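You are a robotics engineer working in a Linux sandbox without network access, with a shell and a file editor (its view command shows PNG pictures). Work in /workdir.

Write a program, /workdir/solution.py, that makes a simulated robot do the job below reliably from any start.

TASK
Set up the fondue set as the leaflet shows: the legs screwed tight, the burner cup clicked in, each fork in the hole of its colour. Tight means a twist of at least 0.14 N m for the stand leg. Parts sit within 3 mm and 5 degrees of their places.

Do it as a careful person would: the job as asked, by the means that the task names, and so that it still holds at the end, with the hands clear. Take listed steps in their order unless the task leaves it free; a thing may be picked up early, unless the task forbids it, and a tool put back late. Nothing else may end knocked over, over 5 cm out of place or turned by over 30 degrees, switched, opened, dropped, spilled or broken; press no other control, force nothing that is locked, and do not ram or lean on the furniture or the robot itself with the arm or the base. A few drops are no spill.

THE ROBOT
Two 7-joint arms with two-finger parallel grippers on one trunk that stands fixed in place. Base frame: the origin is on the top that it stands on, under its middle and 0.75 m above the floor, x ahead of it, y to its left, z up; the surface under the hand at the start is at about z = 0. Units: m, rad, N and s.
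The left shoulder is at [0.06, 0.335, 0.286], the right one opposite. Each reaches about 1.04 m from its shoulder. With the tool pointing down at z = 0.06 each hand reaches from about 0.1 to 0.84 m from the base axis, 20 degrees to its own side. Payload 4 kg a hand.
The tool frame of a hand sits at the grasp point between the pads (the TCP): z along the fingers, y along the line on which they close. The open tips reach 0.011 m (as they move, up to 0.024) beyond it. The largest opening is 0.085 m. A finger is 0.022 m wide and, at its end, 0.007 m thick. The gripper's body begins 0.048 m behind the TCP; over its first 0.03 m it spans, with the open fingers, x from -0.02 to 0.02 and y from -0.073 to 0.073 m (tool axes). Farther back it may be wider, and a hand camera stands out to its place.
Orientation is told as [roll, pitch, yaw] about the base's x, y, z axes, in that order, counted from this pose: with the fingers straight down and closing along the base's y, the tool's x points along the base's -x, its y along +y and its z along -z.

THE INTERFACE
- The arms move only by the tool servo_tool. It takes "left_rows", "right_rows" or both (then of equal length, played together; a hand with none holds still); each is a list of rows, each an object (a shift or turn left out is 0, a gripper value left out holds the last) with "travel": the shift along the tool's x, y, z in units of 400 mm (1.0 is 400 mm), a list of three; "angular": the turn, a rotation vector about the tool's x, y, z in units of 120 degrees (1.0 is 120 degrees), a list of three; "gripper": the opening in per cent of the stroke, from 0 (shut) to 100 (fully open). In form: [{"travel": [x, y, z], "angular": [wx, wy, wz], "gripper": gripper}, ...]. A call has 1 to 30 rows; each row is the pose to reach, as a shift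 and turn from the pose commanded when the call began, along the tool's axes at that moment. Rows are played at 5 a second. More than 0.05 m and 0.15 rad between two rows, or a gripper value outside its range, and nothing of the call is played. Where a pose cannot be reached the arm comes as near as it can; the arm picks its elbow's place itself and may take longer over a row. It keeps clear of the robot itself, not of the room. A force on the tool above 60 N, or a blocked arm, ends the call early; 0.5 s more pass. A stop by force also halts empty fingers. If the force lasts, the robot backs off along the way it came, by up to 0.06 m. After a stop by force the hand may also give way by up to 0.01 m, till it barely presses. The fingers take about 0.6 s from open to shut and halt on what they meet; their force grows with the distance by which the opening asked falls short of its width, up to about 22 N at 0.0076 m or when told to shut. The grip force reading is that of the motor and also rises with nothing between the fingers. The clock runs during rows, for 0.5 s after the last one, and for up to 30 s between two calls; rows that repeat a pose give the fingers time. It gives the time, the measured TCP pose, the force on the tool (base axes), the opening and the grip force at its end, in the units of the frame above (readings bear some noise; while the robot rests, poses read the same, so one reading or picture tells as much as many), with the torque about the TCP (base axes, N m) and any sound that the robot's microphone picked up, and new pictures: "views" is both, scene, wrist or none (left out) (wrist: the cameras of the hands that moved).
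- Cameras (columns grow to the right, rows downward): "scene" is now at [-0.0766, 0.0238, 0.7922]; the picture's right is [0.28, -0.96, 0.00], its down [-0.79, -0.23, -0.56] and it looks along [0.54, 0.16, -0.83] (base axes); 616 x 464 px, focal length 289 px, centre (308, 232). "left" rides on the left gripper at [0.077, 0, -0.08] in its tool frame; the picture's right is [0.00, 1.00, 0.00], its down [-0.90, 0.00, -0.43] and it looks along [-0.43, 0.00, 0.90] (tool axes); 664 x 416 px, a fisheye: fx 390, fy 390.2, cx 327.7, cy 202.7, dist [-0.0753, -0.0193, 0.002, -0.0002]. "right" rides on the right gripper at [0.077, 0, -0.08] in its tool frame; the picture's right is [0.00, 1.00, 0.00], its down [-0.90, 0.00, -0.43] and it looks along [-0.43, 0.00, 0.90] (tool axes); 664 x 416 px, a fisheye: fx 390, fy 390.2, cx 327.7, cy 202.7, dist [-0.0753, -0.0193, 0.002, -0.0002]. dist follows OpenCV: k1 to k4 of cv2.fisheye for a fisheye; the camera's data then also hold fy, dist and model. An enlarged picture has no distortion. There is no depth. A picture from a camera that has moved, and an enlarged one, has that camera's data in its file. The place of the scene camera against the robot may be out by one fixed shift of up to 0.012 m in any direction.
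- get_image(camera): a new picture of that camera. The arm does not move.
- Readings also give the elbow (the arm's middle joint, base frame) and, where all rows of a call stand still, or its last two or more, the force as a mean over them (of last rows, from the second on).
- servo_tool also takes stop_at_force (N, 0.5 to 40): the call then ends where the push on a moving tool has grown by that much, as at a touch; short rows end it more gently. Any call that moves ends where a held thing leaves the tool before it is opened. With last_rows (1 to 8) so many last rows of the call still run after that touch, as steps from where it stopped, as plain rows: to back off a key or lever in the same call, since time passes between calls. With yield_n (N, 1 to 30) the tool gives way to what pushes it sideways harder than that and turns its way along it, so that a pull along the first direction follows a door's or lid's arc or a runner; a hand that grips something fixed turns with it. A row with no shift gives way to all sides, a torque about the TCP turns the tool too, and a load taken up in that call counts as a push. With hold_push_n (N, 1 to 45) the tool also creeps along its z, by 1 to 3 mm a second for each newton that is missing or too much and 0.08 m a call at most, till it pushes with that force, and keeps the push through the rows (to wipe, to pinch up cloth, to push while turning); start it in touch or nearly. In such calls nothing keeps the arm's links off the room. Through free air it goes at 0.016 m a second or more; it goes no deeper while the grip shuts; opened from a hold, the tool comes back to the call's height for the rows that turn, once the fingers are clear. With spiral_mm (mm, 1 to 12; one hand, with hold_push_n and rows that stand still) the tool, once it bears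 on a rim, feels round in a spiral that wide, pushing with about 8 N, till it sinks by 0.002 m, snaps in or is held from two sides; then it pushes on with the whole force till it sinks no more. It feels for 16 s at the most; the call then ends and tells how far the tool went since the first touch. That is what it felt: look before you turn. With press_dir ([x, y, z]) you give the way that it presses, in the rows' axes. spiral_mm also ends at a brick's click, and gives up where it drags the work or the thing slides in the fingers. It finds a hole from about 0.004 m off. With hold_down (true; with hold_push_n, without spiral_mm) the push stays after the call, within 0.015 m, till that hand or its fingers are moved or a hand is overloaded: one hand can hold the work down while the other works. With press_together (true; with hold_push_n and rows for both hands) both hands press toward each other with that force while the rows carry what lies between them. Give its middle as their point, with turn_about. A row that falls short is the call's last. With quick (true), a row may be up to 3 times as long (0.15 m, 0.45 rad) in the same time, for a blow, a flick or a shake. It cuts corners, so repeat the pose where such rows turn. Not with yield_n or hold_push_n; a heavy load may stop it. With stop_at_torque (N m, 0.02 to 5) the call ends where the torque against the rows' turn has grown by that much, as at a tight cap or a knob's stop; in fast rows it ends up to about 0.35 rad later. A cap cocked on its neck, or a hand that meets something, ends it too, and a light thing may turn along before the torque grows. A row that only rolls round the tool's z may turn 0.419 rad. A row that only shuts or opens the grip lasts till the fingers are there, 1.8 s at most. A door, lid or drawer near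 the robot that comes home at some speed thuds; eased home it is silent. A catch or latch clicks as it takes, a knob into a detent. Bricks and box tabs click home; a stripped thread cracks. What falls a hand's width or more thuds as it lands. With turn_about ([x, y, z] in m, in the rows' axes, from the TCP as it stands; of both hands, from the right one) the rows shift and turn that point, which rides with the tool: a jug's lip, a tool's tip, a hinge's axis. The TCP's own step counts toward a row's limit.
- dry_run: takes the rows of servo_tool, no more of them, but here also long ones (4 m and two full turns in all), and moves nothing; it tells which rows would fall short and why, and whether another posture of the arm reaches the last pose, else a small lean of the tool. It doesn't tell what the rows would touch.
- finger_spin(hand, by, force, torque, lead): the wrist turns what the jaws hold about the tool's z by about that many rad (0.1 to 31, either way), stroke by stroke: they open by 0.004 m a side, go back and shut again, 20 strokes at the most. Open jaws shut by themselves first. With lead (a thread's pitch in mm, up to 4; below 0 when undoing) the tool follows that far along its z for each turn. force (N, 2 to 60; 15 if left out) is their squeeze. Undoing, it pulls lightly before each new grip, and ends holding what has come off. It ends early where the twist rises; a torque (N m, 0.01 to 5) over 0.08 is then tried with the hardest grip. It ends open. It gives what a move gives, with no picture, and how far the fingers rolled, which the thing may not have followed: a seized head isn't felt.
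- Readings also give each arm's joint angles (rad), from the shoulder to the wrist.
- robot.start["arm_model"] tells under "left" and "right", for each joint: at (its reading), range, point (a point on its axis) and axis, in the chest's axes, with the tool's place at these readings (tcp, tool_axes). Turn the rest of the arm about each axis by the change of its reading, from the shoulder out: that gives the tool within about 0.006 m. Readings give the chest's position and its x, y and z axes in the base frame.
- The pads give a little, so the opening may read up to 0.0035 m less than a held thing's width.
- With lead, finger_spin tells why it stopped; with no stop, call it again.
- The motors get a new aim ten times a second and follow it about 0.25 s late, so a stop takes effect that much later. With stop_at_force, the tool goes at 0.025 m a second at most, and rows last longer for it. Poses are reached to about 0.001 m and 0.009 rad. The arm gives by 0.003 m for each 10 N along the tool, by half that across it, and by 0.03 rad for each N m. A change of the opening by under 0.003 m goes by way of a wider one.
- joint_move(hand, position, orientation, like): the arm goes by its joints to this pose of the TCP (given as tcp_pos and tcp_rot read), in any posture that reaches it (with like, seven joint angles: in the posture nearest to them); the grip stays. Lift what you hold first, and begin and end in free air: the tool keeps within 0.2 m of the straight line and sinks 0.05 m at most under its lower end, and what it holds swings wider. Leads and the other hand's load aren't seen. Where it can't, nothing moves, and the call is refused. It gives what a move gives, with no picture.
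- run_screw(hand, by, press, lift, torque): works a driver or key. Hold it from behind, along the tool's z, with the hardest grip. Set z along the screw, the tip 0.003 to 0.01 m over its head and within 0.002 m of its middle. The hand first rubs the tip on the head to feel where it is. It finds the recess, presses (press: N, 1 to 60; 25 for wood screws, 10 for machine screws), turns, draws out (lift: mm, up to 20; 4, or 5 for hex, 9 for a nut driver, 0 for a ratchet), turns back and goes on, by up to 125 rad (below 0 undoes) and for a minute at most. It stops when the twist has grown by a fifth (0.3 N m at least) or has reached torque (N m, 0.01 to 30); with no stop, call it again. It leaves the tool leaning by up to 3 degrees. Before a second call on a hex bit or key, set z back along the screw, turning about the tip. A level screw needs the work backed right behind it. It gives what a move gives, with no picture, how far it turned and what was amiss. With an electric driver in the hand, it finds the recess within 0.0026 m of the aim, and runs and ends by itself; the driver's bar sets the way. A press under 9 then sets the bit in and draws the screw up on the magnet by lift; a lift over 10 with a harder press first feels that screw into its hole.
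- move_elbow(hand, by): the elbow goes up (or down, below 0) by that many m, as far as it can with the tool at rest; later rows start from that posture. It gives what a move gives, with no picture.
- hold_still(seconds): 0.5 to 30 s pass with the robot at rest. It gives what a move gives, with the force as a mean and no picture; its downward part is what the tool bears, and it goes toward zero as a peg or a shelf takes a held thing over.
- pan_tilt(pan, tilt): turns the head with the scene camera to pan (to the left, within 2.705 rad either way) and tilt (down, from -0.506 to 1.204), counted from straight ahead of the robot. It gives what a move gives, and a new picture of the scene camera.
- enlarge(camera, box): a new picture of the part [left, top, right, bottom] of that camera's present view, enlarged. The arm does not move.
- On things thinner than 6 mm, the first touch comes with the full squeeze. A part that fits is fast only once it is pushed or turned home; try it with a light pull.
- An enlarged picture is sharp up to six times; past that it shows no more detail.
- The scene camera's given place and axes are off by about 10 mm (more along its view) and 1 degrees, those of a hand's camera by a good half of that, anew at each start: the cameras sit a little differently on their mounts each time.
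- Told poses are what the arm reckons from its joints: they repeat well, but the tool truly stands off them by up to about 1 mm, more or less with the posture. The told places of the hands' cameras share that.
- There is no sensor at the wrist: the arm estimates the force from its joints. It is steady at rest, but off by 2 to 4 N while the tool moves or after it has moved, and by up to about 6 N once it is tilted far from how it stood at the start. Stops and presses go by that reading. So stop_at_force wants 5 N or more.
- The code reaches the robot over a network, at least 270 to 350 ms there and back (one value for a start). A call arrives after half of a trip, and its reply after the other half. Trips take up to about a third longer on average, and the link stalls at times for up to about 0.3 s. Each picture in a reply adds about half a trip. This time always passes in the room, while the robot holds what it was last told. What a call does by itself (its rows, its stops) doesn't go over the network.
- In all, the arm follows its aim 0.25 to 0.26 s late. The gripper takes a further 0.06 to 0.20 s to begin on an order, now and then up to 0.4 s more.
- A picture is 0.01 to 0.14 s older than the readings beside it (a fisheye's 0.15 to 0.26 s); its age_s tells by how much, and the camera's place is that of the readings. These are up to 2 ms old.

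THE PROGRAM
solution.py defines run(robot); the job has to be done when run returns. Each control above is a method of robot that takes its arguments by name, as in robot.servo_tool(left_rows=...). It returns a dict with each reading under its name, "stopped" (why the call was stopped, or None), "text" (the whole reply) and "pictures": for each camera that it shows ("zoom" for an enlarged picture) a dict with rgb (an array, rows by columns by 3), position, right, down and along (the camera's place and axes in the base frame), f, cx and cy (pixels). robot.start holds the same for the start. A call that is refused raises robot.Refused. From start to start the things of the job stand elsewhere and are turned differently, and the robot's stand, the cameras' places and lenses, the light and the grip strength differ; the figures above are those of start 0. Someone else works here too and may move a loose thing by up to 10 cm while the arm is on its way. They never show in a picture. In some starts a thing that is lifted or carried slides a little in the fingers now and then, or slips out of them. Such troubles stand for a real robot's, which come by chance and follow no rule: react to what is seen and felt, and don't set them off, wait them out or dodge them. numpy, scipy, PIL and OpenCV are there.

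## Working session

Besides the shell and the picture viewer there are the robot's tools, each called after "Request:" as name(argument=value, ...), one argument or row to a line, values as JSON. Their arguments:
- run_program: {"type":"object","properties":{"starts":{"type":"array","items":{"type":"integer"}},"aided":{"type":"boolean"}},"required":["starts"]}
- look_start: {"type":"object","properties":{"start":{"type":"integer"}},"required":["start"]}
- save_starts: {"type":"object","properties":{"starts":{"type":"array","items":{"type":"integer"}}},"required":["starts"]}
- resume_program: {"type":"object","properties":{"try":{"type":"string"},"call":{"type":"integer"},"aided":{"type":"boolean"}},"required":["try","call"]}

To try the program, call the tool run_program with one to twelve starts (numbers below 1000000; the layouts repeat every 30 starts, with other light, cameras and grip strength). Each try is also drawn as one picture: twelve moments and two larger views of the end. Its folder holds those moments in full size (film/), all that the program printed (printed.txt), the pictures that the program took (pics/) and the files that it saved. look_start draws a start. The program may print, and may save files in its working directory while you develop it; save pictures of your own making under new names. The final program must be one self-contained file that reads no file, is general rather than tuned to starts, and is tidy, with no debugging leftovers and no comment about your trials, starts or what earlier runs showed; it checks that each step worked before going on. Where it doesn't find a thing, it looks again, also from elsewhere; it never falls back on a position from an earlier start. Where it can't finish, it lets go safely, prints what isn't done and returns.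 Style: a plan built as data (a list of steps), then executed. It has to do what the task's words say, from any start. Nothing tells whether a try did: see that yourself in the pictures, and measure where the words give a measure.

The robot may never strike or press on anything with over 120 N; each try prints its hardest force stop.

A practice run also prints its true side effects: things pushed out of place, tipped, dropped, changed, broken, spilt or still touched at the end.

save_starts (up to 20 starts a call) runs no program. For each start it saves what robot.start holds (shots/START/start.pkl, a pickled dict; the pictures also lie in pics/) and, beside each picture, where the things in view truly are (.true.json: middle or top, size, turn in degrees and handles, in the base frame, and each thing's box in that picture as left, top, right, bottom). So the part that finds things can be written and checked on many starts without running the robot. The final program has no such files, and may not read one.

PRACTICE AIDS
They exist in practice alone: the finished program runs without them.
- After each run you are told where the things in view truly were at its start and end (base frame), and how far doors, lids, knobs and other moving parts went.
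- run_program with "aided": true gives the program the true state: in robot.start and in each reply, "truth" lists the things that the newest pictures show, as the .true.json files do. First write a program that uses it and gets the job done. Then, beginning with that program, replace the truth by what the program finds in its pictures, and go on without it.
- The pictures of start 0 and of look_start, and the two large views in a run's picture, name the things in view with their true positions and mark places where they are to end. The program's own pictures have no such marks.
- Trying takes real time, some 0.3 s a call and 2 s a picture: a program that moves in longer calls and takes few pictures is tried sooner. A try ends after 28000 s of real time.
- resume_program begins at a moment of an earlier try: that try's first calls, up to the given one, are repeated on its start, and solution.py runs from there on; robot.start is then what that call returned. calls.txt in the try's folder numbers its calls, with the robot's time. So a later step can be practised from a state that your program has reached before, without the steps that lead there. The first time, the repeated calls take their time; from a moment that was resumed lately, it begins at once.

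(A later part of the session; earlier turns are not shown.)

```bash
cd /workdir && ls && wc -l src/* dev/*.py && for s in 0 3 5 8; do echo "== $s"; cat runs/016_start$s/out.txt | head -40; done
```

```text
__pycache__
dev
pics
runs
shots
solution.py
src
start0
v
   109 src/a2_outline.py
   274 src/a_base.py
   136 src/b_parts.py
   226 src/c_vision.py
   174 src/d_hand.py
   136 src/e_plan.py
    63 src/f_bench.py
    22 dev/V.py
    20 dev/c1.py
    35 dev/e1.py
    53 dev/e2.py
    30 dev/e3.py
    15 dev/e4.py
    35 dev/e5.py
    13 dev/e6.py
    14 dev/f1.py
    19 dev/g1.py
    35 dev/g2.py
    28 dev/g3.py
    30 dev/g4.py
    18 dev/g5.py
    20 dev/g6.py
     5 dev/g7.py
    43 dev/kin0.py
    11 dev/lay.py
    56 dev/lib0.py
    26 dev/lib1.py
    17 dev/logger.py
    10 dev/m1.py
    25 dev/m2.py
    50 dev/m3.py
    20 dev/m4.py
    38 dev/mock.py
     1 dev/model3.py
    17 dev/ortho.py
     8 dev/sh.py
    17 dev/sheet.py
    33 dev/t1.py
     9 dev/t2.py
    16 dev/tri.py
    33 dev/tune.py
    77 dev/vis0.py
    85 dev/x1.py
    33 dev/x2.py
  2135 total
== 0
board True [0.405  0.1304 0.     0.     0.     0.0173]
parked right [ 0.012 -0.23   0.012  1.297  0.002  1.077  1.569]
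left 0.5 337 [321.  436.8] True [0.395  0.1406 0.     0.     0.     0.0008] [-2.4819 -7.1887 -2.7865 -2.9179 -8.6333  4.7121] 8.2
left 0.5 335 [310.1 446.2] True [ 0.3953  0.1404  0.      0.      0.     -0.0006] [-2.455  -7.084  -2.7747 -1.9017 -9.1251  4.9573] 16.1
left 0.47 0.48 0.5 tilt 0.0 21.8
left 0.16 0.5 0.5 tilt 0.0 25.4
left 0.16 0.22 0.7 tilt 0.0 31.6
parked left [ 0.    -0.227  0.003  1.292 -0.002  1.08  -1.564]
right 0.6 337 [318.9 438. ] True [ 0.3953  0.1404  0.      0.      0.     -0.0002] [-2.805  -3.4463  9.4082 -4.0545 -3.2048 -0.1425] 40.2
right 0.5 320 [314.3 438.1] True [0.3951 0.1403 0.     0.     0.     0.0001] [-2.7815 -3.3236  9.3318 -0.9577 -2.6887 -1.2105] 48.1
right 0.47 -0.28 0.5 tilt 0.0 53.7
right 0.16 -0.3 0.6 tilt 0.0 57.3
right 0.16 -0.02 0.6 tilt 0.0 62.5
parked right [ 0.005 -0.23   0.01   1.297 -0.005  1.075  0.01 ]
cpu 2.1845077
== 3
board True [ 0.3859 -0.1657  0.      0.      0.      0.006 ]
parked right [-0.003 -0.229  0.     1.295 -0.003  1.077 -1.564]
left 1.1 336 [318.8 439.7] True [ 0.3944 -0.1603  0.      0.      0.     -0.0003] [-0.0418 -1.6733 -0.2435  3.2171  9.0194 -1.1854] 8.3
left 1.1 339 [314.7 437.4] True [ 0.3944 -0.1605  0.      0.      0.      0.0003] [-0.0651 -1.657  -0.3103  4.1829  9.6134 -1.6627] 15.1
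left 0.47 0.18 0.6 tilt 0.0 20.4
left 0.16 0.2 0.5 tilt 0.0 23.6
left 0.16 -0.08 0.5 tilt 0.0 27.0
parked left [ 0.028 -0.23   0.023  1.297  0.009  1.072  1.569]
right 0.5 338 [320.  438.1] True [ 0.3944 -0.1605  0.      0.      0.     -0.0004] [ 2.8803 -3.6885  3.9829  6.6673 -0.9907  4.2923] 37.0
right 0.5 333 [309.1 436.5] True [ 0.3943 -0.1606  0.      0.      0.     -0.0002] [ 3.0467 -3.6878  3.8572  6.6856 -1.203   4.0608] 45.1
right 0.47 -0.58 0.6 tilt 0.0 50.7
right 0.16 -0.6 0.5 tilt 0.0 54.3
right 0.16 -0.32 0.6 tilt 0.0 59.4
parked right [-0.017 -0.225 -0.002  1.292 -0.019  1.08   0.017]
cpu 2.25660598
== 5
board True [ 0.3958 -0.0109  0.      0.      0.     -0.003 ]
parked right [ 0.002 -0.23   0.007  1.299 -0.003  1.072 -1.566]
left 0.4 336 [318.8 439. ] True [ 0.3946 -0.0102  0.      0.      0.     -0.0006] [-0.915  -0.095  -3.2856 -2.3864  6.4546 -2.258 ] 7.9
left 0.5 342 [320.  439.5] True [ 0.3951 -0.0101  0.      0.      0.     -0.0012] [-0.7774 -0.069  -3.1899 -2.9143  4.4454 -1.3872] 15.9
left 0.47 0.33 0.5 tilt 0.0 21.4
left 0.16 0.35 0.5 tilt 0.0 25.1
left 0.16 0.07 0.7 tilt 0.0 30.3
parked left [ 0.016 -0.229  0.016  1.295  0.002  1.077  1.574]
right 0.5 338 [320.  438.1] True [ 0.3951 -0.0101  0.      0.      0.     -0.0019] [ 1.3262  2.7364  3.7608 -0.0251  2.7698 -3.1204] 40.4
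right 0.5 334 [325.3 433.4] True [ 0.3948 -0.0101  0.      0.      0.     -0.0014] [ 1.4051  2.7237  3.9257 -0.7452  1.3866 -2.741 ] 48.3
right 0.47 -0.43 0.5 tilt 0.0 54.0
right 0.16 -0.45 0.5 tilt 0.0 57.5
right 0.16 -0.17 0.7 tilt 0.0 63.9
parked right [ 0.01  -0.229  0.012  1.295  0.     1.075  0.007]
cpu 2.320816818
== 8
board True [0.3726 0.1295 0.     0.     0.     0.0093]
parked right [ 0.    -0.227  0.005  1.29  -0.005  1.084  1.578]
left 0.5 336 [322.1 437.9] True [0.3944 0.1401 0.     0.     0.     0.0006] [-7.7055 -3.5173 -2.1445  7.5373 -1.187  -2.0142] 8.6
left 0.5 331 [310.1 448.7] True [ 0.3953  0.14    0.      0.      0.     -0.0013] [-7.5187 -3.4232 -2.0132  9.1881 -4.0929 -2.4173] 16.3
left 0.47 0.48 0.5 tilt 0.0 21.7
left 0.16 0.5 0.5 tilt 0.0 25.0
left 0.16 0.22 0.7 tilt 0.0 31.8
parked left [ 0.005 -0.23   0.005  1.297  0.     1.073 -0.002]
right 0.6 337 [321.  437.8] True [0.3952 0.14   0.     0.     0.     0.0002] [  0.1498  -4.0772  -7.9903 -16.3274   0.7862  12.7212] 40.3
right 0.5 350 [327.5 441.3] True [0.3951 0.1399 0.     0.     0.     0.0005] [ -0.0226  -4.0156  -8.3617 -14.1429   3.5194  11.3664] 48.2
right 0.47 -0.28 0.5 tilt 0.0 53.6
right 0.16 -0.3 0.6 tilt 0.0 57.3
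right 0.16 -0.02 0.6 tilt 0.0 62.5
parked right [ 0.002 -0.229  0.007  1.295 -0.007  1.077  0.007]
cpu 2.31919108
```

```bash
cd /workdir && cat src/a_base.py src/a2_outline.py
```

```text
"""Sets up the fondue set as its leaflet shows.

Parts are found and measured by fitting their outlines to camera pictures. Grasps and arm
postures are chosen against a simple model of the room. PLAN, at the end, lists the steps.
Lengths are in metres and angles in radians; poses are 4 x 4 matrices in the base frame.
"""
import math
from dataclasses import dataclass
from typing import Callable

import cv2
import numpy as np
from scipy.spatial.transform import Rotation

# ------------------------------------------------------------------------------ geometry

X, Y, Z = np.eye(3)
DOWN = np.diag([-1.0, 1.0, -1.0, 1.0])  # the tool's pose at roll = pitch = yaw = 0
THIRD = 2 * math.pi / 3


class Setback(Exception):
    """Something did not work; the step may be tried again."""


def shift(x=0.0, y=0.0, z=0.0):
    pose = np.eye(4)
    pose[:3, 3] = x, y, z
    return pose


def spin(axis, angle):
    """Rotation matrices about a unit axis, for one angle or an array of angles."""
    cross = np.array([[0, -axis[2], axis[1]], [axis[2], 0, -axis[0]], [-axis[1], axis[0], 0]])
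    angle = np.asarray(angle, float)[..., None, None]
    return np.eye(3) + np.sin(angle) * cross + (1 - np.cos(angle)) * (cross @ cross)


def frame(position, axes):
    pose = shift(*position)
    pose[:3, :3] = axes
    return pose


def turn(axis, angle):
    return frame((0, 0, 0), spin(axis, angle))


def twist(values):
    """The pose for a shift (first three values) and a rotation vector (last three)."""
    return frame(values[:3], cv2.Rodrigues(np.array(values[3:], float))[0])


def untwist(pose):
    return np.r_[pose[:3, 3], Rotation.from_matrix(pose[:3, :3]).as_rotvec()]


def inverse(pose):
    return frame(-pose[:3, :3].T @ pose[:3, 3], pose[:3, :3].T)


def apply(pose, points):
    return np.asarray(points) @ pose[:3, :3].T + pose[:3, 3]


def raised(pose, height):
    return shift(z=height) @ pose


def apart(a, b):
    """Distance and angle between two poses."""
    step = untwist(inverse(a) @ b)
    return np.linalg.norm(step[:3]), np.linalg.norm(step[3:])


def unit(vector):
    return vector / (np.linalg.norm(vector, axis=-1, keepdims=True) + 1e-12)


def lean(pose):
    """Angle between the pose's z axis and the vertical."""
    return math.acos(np.clip(pose[2, 2], -1, 1))


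def heading(vector):
    return math.atan2(vector[1], vector[0])


def around(count):
    return np.arange(count) * 2 * math.pi / count


# ------------------------------------------------------------------------------ solids

@dataclass
class Solid:
    """A box, or (with a ring radius) a tube that may flare along its z axis, grown by a skin."""
    pose: np.ndarray
    half: tuple
    ring: float = -1.0
    flare: float = 0.0
    skin: float = 0.0

    def at(self, pose):
        return Solid(pose @ self.pose, self.half, self.ring, self.flare, self.skin)

    def balls(self):
        """Points (with radius 0) that cover the outside of the solid."""
        points = []
        for z in np.linspace(-self.half[2], self.half[2], 2 + int(self.half[2] / 0.01)):
            if self.ring < 0:
                points += [(x * self.half[0], y * self.half[1], z) for x in (-1, 0, 1) for y in (-1, 1)]
            else:
                outer = self.ring + self.half[0] + self.flare * z
                points += [(outer * math.cos(a), outer * math.sin(a), z) for a in around(4 + int(outer * 250))]
        return np.c_[apply(self.pose, points), np.zeros(len(points))]


def box(xs, ys, zs):
    middle = [(a + b) / 2 for a, b in (xs, ys, zs)]
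    return Solid(shift(*middle), tuple(abs(b - a) / 2 for a, b in (xs, ys, zs)))


def tube(inner, outer, low, high, flare=0.0):
    wall, ring = ((outer - inner) / 2, (outer + inner) / 2) if inner else (outer, 0.0)
    return Solid(shift(z=(low + high) / 2), (wall, 1.0, (high - low) / 2), ring, flare)


def capsule(a, b, radius):
    a, b = np.asarray(a, float), np.asarray(b, float)
    along = unit(b - a)
    side = unit(np.cross(along, X if abs(along[0]) < 0.9 else Y))
    axes = np.array([side, np.cross(along, side), along]).T
    return Solid(frame((a + b) / 2, axes), (0, 0, np.linalg.norm(b - a) / 2), skin=radius)


class Obstacles:
    """Signed distances to a list of solids."""

    def __init__(self, solids):
        self.poses = np.array([inverse(s.pose) for s in solids])
        self.half = np.array([s.half for s in solids], float)
        self.ring, self.flare, self.skin = np.array([(s.ring, s.flare, s.skin) for s in solids]).T

    def each(self, points, which=slice(None)):
        poses, ring = self.poses[which], self.ring[which]
        local = poses[:, :3, :3] @ points.T + poses[:, :3, 3:]
        tubes = ring >= 0
        x, y, z = local[tubes].transpose(1, 0, 2)
        local[tubes, 0] = np.hypot(x, y) - ring[tubes, None] - self.flare[which][tubes, None] * z
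        local = np.abs(local) - self.half[which][:, :, None]
        outside = np.sqrt((np.maximum(local, 0) ** 2).sum(1))
        return outside + np.minimum(local.max(1), 0) - self.skin[which][:, None]

    def gaps(self, balls, far=0.05):
        """The gap between each ball (x, y, z, radius) and the nearest solid, up to far."""
        points, middle = balls[:, :3], balls[:, :3].mean(0)
        spread = (np.linalg.norm(points - middle, axis=1) + balls[:, 3]).max()
        near = np.flatnonzero(self.each(middle[None])[:, 0] < spread + far)
        if not len(near):
            return np.full(len(balls), far)
        return np.minimum(self.each(points, near).min(0) - balls[:, 3], far)


def carried(pose, balls):
    return np.c_[apply(pose, balls[:, :3]), balls[:, 3]]


# ------------------------------------------------------------------------------ arm and gripper

STROKE = 0.085
PAD_LENGTH, PAD_SEAM, PAD_THICKNESS = 0.0378, 0.0015, 0.0066
PAD_NOSE = 0.0092, 0.0014     # where the pad's rounded end shows against the background
SWIVELS = np.array([0, -0.3, 0.3, -0.6, 0.6, -0.95, 0.95])


def fingertip(opening):
    """How far the fingertips reach beyond the TCP."""
    return 0.0245 - 0.0575 + math.sqrt(0.0575 ** 2 - (opening / 2 - 0.006) ** 2)


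def gripper_balls(opening):
    """The gripper and wrist in tool axes; all but the fingers are grown by a margin."""
    half, tip = opening / 2, fingertip(opening)
    side = [(x, y, tip, 0) for x in (-0.007, 0, 0.007) for y in (half, half + 0.0066)]
    side += [(x, y, tip - d, 0) for x in (-0.011, 0, 0.011) for y in (half, half + 0.0066)
             for d in (0.004, 0.011, 0.019, 0.028, PAD_LENGTH)]
    side += [(x, half + 0.013, tip - d, 0) for x in (-0.0075, 0, 0.0075) for d in (0.008, 0.02, 0.033)]
    for k in np.linspace(0, 1, 4):
        inner = (1 - k) * np.array([half + 0.007, tip - 0.05]) + k * np.array([0.013, -0.066])
        outer = (1 - k) * np.array([half + 0.026, tip - 0.051]) + k * np.array([0.06 + half / 6, -0.075])
        for x in (-0.014, 0, 0.014):
            side += [(x, *inner, 0.008), (x * 0.7, *(inner + outer) / 2, 0.008), (x * 0.7, *outer, 0.009)]
    side = np.array(side)
    body = [(0, 0, -0.07, 0.025), (0, 0, -0.1, 0.044), (-0.042, 0, -0.11, 0.03),
            (0.083, 0, -0.093, 0.025), (0.055, 0, -0.115, 0.015)]
    body += [(0.056, y, -0.152, 0.026) for y in (-0.028, 0, 0.028)]
    body += [(0, 0, z, 0.055) for z in (-0.14, -0.18, -0.22, -0.26, -0.31)]
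    return np.vstack([side, side * [1, -1, 1, 1], body])


def link_balls(shoulder, elbow, wrist):
    """Upper arm and forearm, grown by a margin, for arrays of elbow and wrist places."""
    points = [shoulder + k * (elbow - shoulder) for k in (0.4, 0.6, 0.8, 1.0)]
    points += [elbow + k * (wrist - elbow) for k in (0.25, 0.5, 0.75, 1.0)]
    points = np.stack(points, -2)
    return np.concatenate([points, np.full(points.shape[:-1] + (1,), 0.07)], -1)


class Arm:
    """Kinematics of one arm, taken from the robot's own model."""

    def __init__(self, model, chest):
        self.limits = np.array(model["range"])
        self.points = np.array(model["point"]) + chest
        self.axes = unit(np.array(model["axis"]))
        self.tool = frame(np.array(model["tcp"]) + chest, np.array(model["tool_axes"]).T)
        points, axes, tool = self.forward(-np.array([model["at"]]))
        self.points, self.axes, self.tool = points[0], axes[0], tool[0]
        self.signs = np.sign(self.axes.sum(1))
        self.shoulder = np.r_[self.points[0, :2], self.points[1, 2]]
        self.upper, self.fore, self.hand = np.diff(np.r_[self.points[1::2, 2], self.tool[2, 3]])

    def forward(self, postures):
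        """Joint places, joint axes and tool poses for an array of postures."""
        rotation, offset = np.tile(np.eye(3), (len(postures), 1, 1)), np.zeros((len(postures), 3))
        points, axes = [], []
        for point, axis, angle in zip(self.points, self.axes, postures.T):
            points.append(rotation @ point + offset)
            axes.append(rotation @ axis)
            rotation = rotation @ spin(axis, angle)
            offset = points[-1] - rotation @ point
        tool = np.tile(np.eye(4), (len(postures), 1, 1))
        tool[:, :3, :3] = rotation @ self.tool[:3, :3]
        tool[:, :3, 3] = rotation @ self.tool[:3, 3] + offset
        return np.stack(points, 1), np.stack(axes, 1), tool

    def postures(self, pose):
        """Approximate postures [branch, swivel, joint] and their links; None if out of reach."""
        wrist = pose[:3, 3] - self.hand * pose[:3, 2]
        span = np.linalg.norm(wrist - self.shoulder)
        if not 0.258 < span < self.upper + self.fore - 0.02:
            return None
        along = (wrist - self.shoulder) / span
        up = unit(Z - along[2] * along)
        foot = (span ** 2 + self.upper ** 2 - self.fore ** 2) / (2 * span)
        out = np.outer(np.cos(SWIVELS), up) + np.outer(np.sin(SWIVELS), np.cross(along, up))
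        elbow = self.shoulder + foot * along + math.sqrt(self.upper ** 2 - foot ** 2) * out
        upper, fore = unit(elbow - self.shoulder), unit(wrist - elbow)
        q1, q2 = np.arctan2(upper[:, 1], upper[:, 0]), np.arccos(upper[:, 2])
        axes = spin(Z, q1) @ spin(Y, q2)
        local = np.einsum("nij,ni->nj", axes, fore)
        q3, q4 = np.arctan2(local[:, 1], local[:, 0]), np.arccos(local[:, 2])
        rest = (axes @ spin(Z, q3) @ spin(Y, q4)).transpose(0, 2, 1) @ pose[:3, :3] @ self.tool[:3, :3].T
        q5, q6 = np.arctan2(rest[:, 1, 2], rest[:, 0, 2]), np.arccos(np.clip(rest[:, 2, 2], -1, 1))
        q7 = np.arctan2(rest[:, 2, 1], -rest[:, 2, 0])
        pi = math.pi
        branches = [[q1 + a * pi, q2 * (1 - 2 * a), q3 + a * pi, q4, q5 + b * pi, q6 * (1 - 2 * b), q7 + b * pi]
                    for a in (0, 1) for b in (0, 1)]
        postures = np.array(branches).transpose(0, 2, 1) * self.signs
        return (postures + pi) % (2 * pi) - pi, link_balls(self.shoulder, elbow, wrist)

    def settle(self, posture, pose):
        """The exact posture for the pose next to an approximate one."""
        for _ in range(6):
            points, axes, tool = (a[0] for a in self.forward(posture[None]))
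            miss = np.r_[pose[:3, 3] - tool[:3, 3], 0.3 * untwist(pose @ inverse(tool))[3:]]
            rates = np.c_[np.cross(axes, tool[:3, 3] - points), 0.3 * axes].T
            posture = posture + rates.T @ np.linalg.solve(rates @ rates.T + 1e-5 * np.eye(6), miss)
        return posture

    def slack(self, postures):
        """How far each joint is from the end of its range."""
        return np.minimum(postures - self.limits[:, 0], self.limits[:, 1] - postures)


# ------------------------------------------------------------------------------ outlines

RIDGE, GROOVE, CONTOUR = 0, 1, 2    # an edge shows where either, both or just one of its faces does


class Outline:
    """Edge points of a shape. Each row: point, direction, the two faces' normals, sort of edge."""

    def __init__(self, rows):
        self.rows = np.asarray(rows, float).reshape(-1, 13)

    def __add__(self, other):
        return Outline(np.vstack([self.rows, other.rows]))

    def at(self, pose):
        rows = self.rows.copy()
        rows[:, :12] = (rows[:, :12].reshape(-1, 3) @ pose[:3, :3].T).reshape(-1, 12)
        rows[:, :3] += pose[:3, 3]
        return Outline(rows)

    def facing(self, eye):
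        """The rows of the edges that face an eye."""
        sight = unit(eye - self.rows[:, :3])
        a, b = (sight * self.rows[:, 6:9]).sum(1), (sight * self.rows[:, 9:12]).sum(1)
        shown = [np.maximum(a, b) > 0.12, np.minimum(a, b) > 0.12, a * b < 0]
        return self.rows[np.choose(self.rows[:, 12].astype(int), shown)]


NO_OUTLINE = Outline([])


def turned(*profile, ridges=RIDGE):
    """The outline of a body of revolution. The profile (radius, height; in mm) runs out along the
    underside, up the outside and in over the top; its first and last corners give no edge."""
    profile = np.array(profile) / 1000
    runs = unit(np.diff(profile, axis=0))
    normals = np.c_[runs[:, 1], -runs[:, 0]]

    def swept(pair, angles):
        return np.c_[pair[0] * np.cos(angles), pair[0] * np.sin(angles), np.full(len(angles), pair[1])]

    rows = []
    for corner, before, after in zip(profile[1:-1], normals, normals[1:]):
        angles = around(12 + int(corner[0] * 800))
        bend = before[0] * after[1] - before[1] * after[0]
        sort = GROOVE if bend < -0.05 else CONTOUR if 0.05 < bend < 0.5 else ridges
        rows.append(np.c_[swept(corner, angles), swept((1, 0), angles + math.pi / 2),
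                          swept(before, angles), swept(after, angles), np.full(len(angles), sort)])
    angles, half = around(40), math.pi / 40
    for start, end, run, normal in zip(profile, profile[1:], runs, normals):
        count = int(np.linalg.norm(end - start) / 0.004) if normal[0] > 0.7 else 0
        for k in (np.arange(count) + 0.5) / max(count, 1):
            rows.append(np.c_[swept(start + k * (end - start), angles), swept(run, angles),
                              swept(normal, angles - half), swept(normal, angles + half), np.full(40, CONTOUR)])
    return Outline(np.vstack(rows))


def repeated(outline, poses):
    return sum((outline.at(pose) for pose in poses), NO_OUTLINE)


def straight(a, b, one, other, count, sort=RIDGE):
    """A straight edge between two faces with the given normals."""
    a, b = np.array(a, float), np.array(b, float)
    return Outline([[*(a + k * (b - a)), *unit(b - a), *one, *other, sort] for k in (np.arange(count) + 0.5) / count])


def rectangle(xs, ys, height, inset, count):
    """The straight parts of the edges round a level face."""
    edges = [straight((x, ys[0] + inset, height), (x, ys[1] - inset, height), Z, side * X, count)
             for x, side in zip(xs, (-1, 1))]
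    edges += [straight((xs[0] + inset, y, height), (xs[1] - inset, y, height), Z, side * Y, count)
              for y, side in zip(ys, (-1, 1))]
    return sum(edges, NO_OUTLINE)


def bar(xs, ys, zs):
    """The contours along the sides of a bar that runs along x."""
    return sum((straight((xs[0], y, z), (xs[1], y, z), a * Y, b * Z, 2 + int(250 * (xs[1] - xs[0])), CONTOUR)
                for y, a in zip(ys, (-1, 1)) for z, b in zip(zs, (-1, 1))), NO_OUTLINE)


def finger_outline(opening):
    """The finger pads as the hand's camera sees them, in tool axes."""
    tip, root, edges = fingertip(opening), fingertip(opening) - PAD_LENGTH, []
    for side in (-1, 1):
        face, seam, back = (side * (opening / 2 + d) for d in (0, PAD_SEAM, PAD_THICKNESS))
        edges += [straight((0.011, y, root + 0.002), (0.011, y, tip - 0.006), X, X, 14) for y in (seam, back)]
        edges += [straight((-0.011, face, root + 0.002), (-0.011, face, tip - 0.006), -side * Y, -X, 14),
                  straight((0.011, seam + side * 0.0008, root), (0.011, back - side * 0.0008, root), X, X, 6),
                  straight((0.009, face, root), (-0.009, face, root), -side * Y, -side * Y, 8),
                  straight((PAD_NOSE[0], seam, tip - PAD_NOSE[1]), (PAD_NOSE[0], back, tip - PAD_NOSE[1]), X, X, 6)]
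    return sum(edges, NO_OUTLINE)


def finger_solids(opening):
    """What the gripper hides from its camera, in tool axes."""
    half, tip = opening / 2, fingertip(opening)
    solids = [box((-0.021, 0.021), (-0.04, 0.04), (-0.07, -0.047))]
    for side in (-1, 1):
        knuckle, pin = np.array([0, side * (half + 0.007), tip - 0.05]), np.array([0, side * (half + 0.026), tip - 0.051])
        root, crank = np.array([0, side * 0.013, -0.066]), np.array([0, side * (0.06 + half / 6), -0.075])
        solids += [box((-0.012, 0.012), (side * (half - 0.0005), side * (half + 0.014)), (tip - 0.05, tip + 0.0005))]
        for a, b, width in ((knuckle, root, 0.0135), (knuckle, pin, 0.008), (pin, crank, 0.008)):
            link = capsule(a, b, 0.007)
            solids.append(Solid(link.pose, (0, width, link.half[2]), skin=0.007))
    return solids
```

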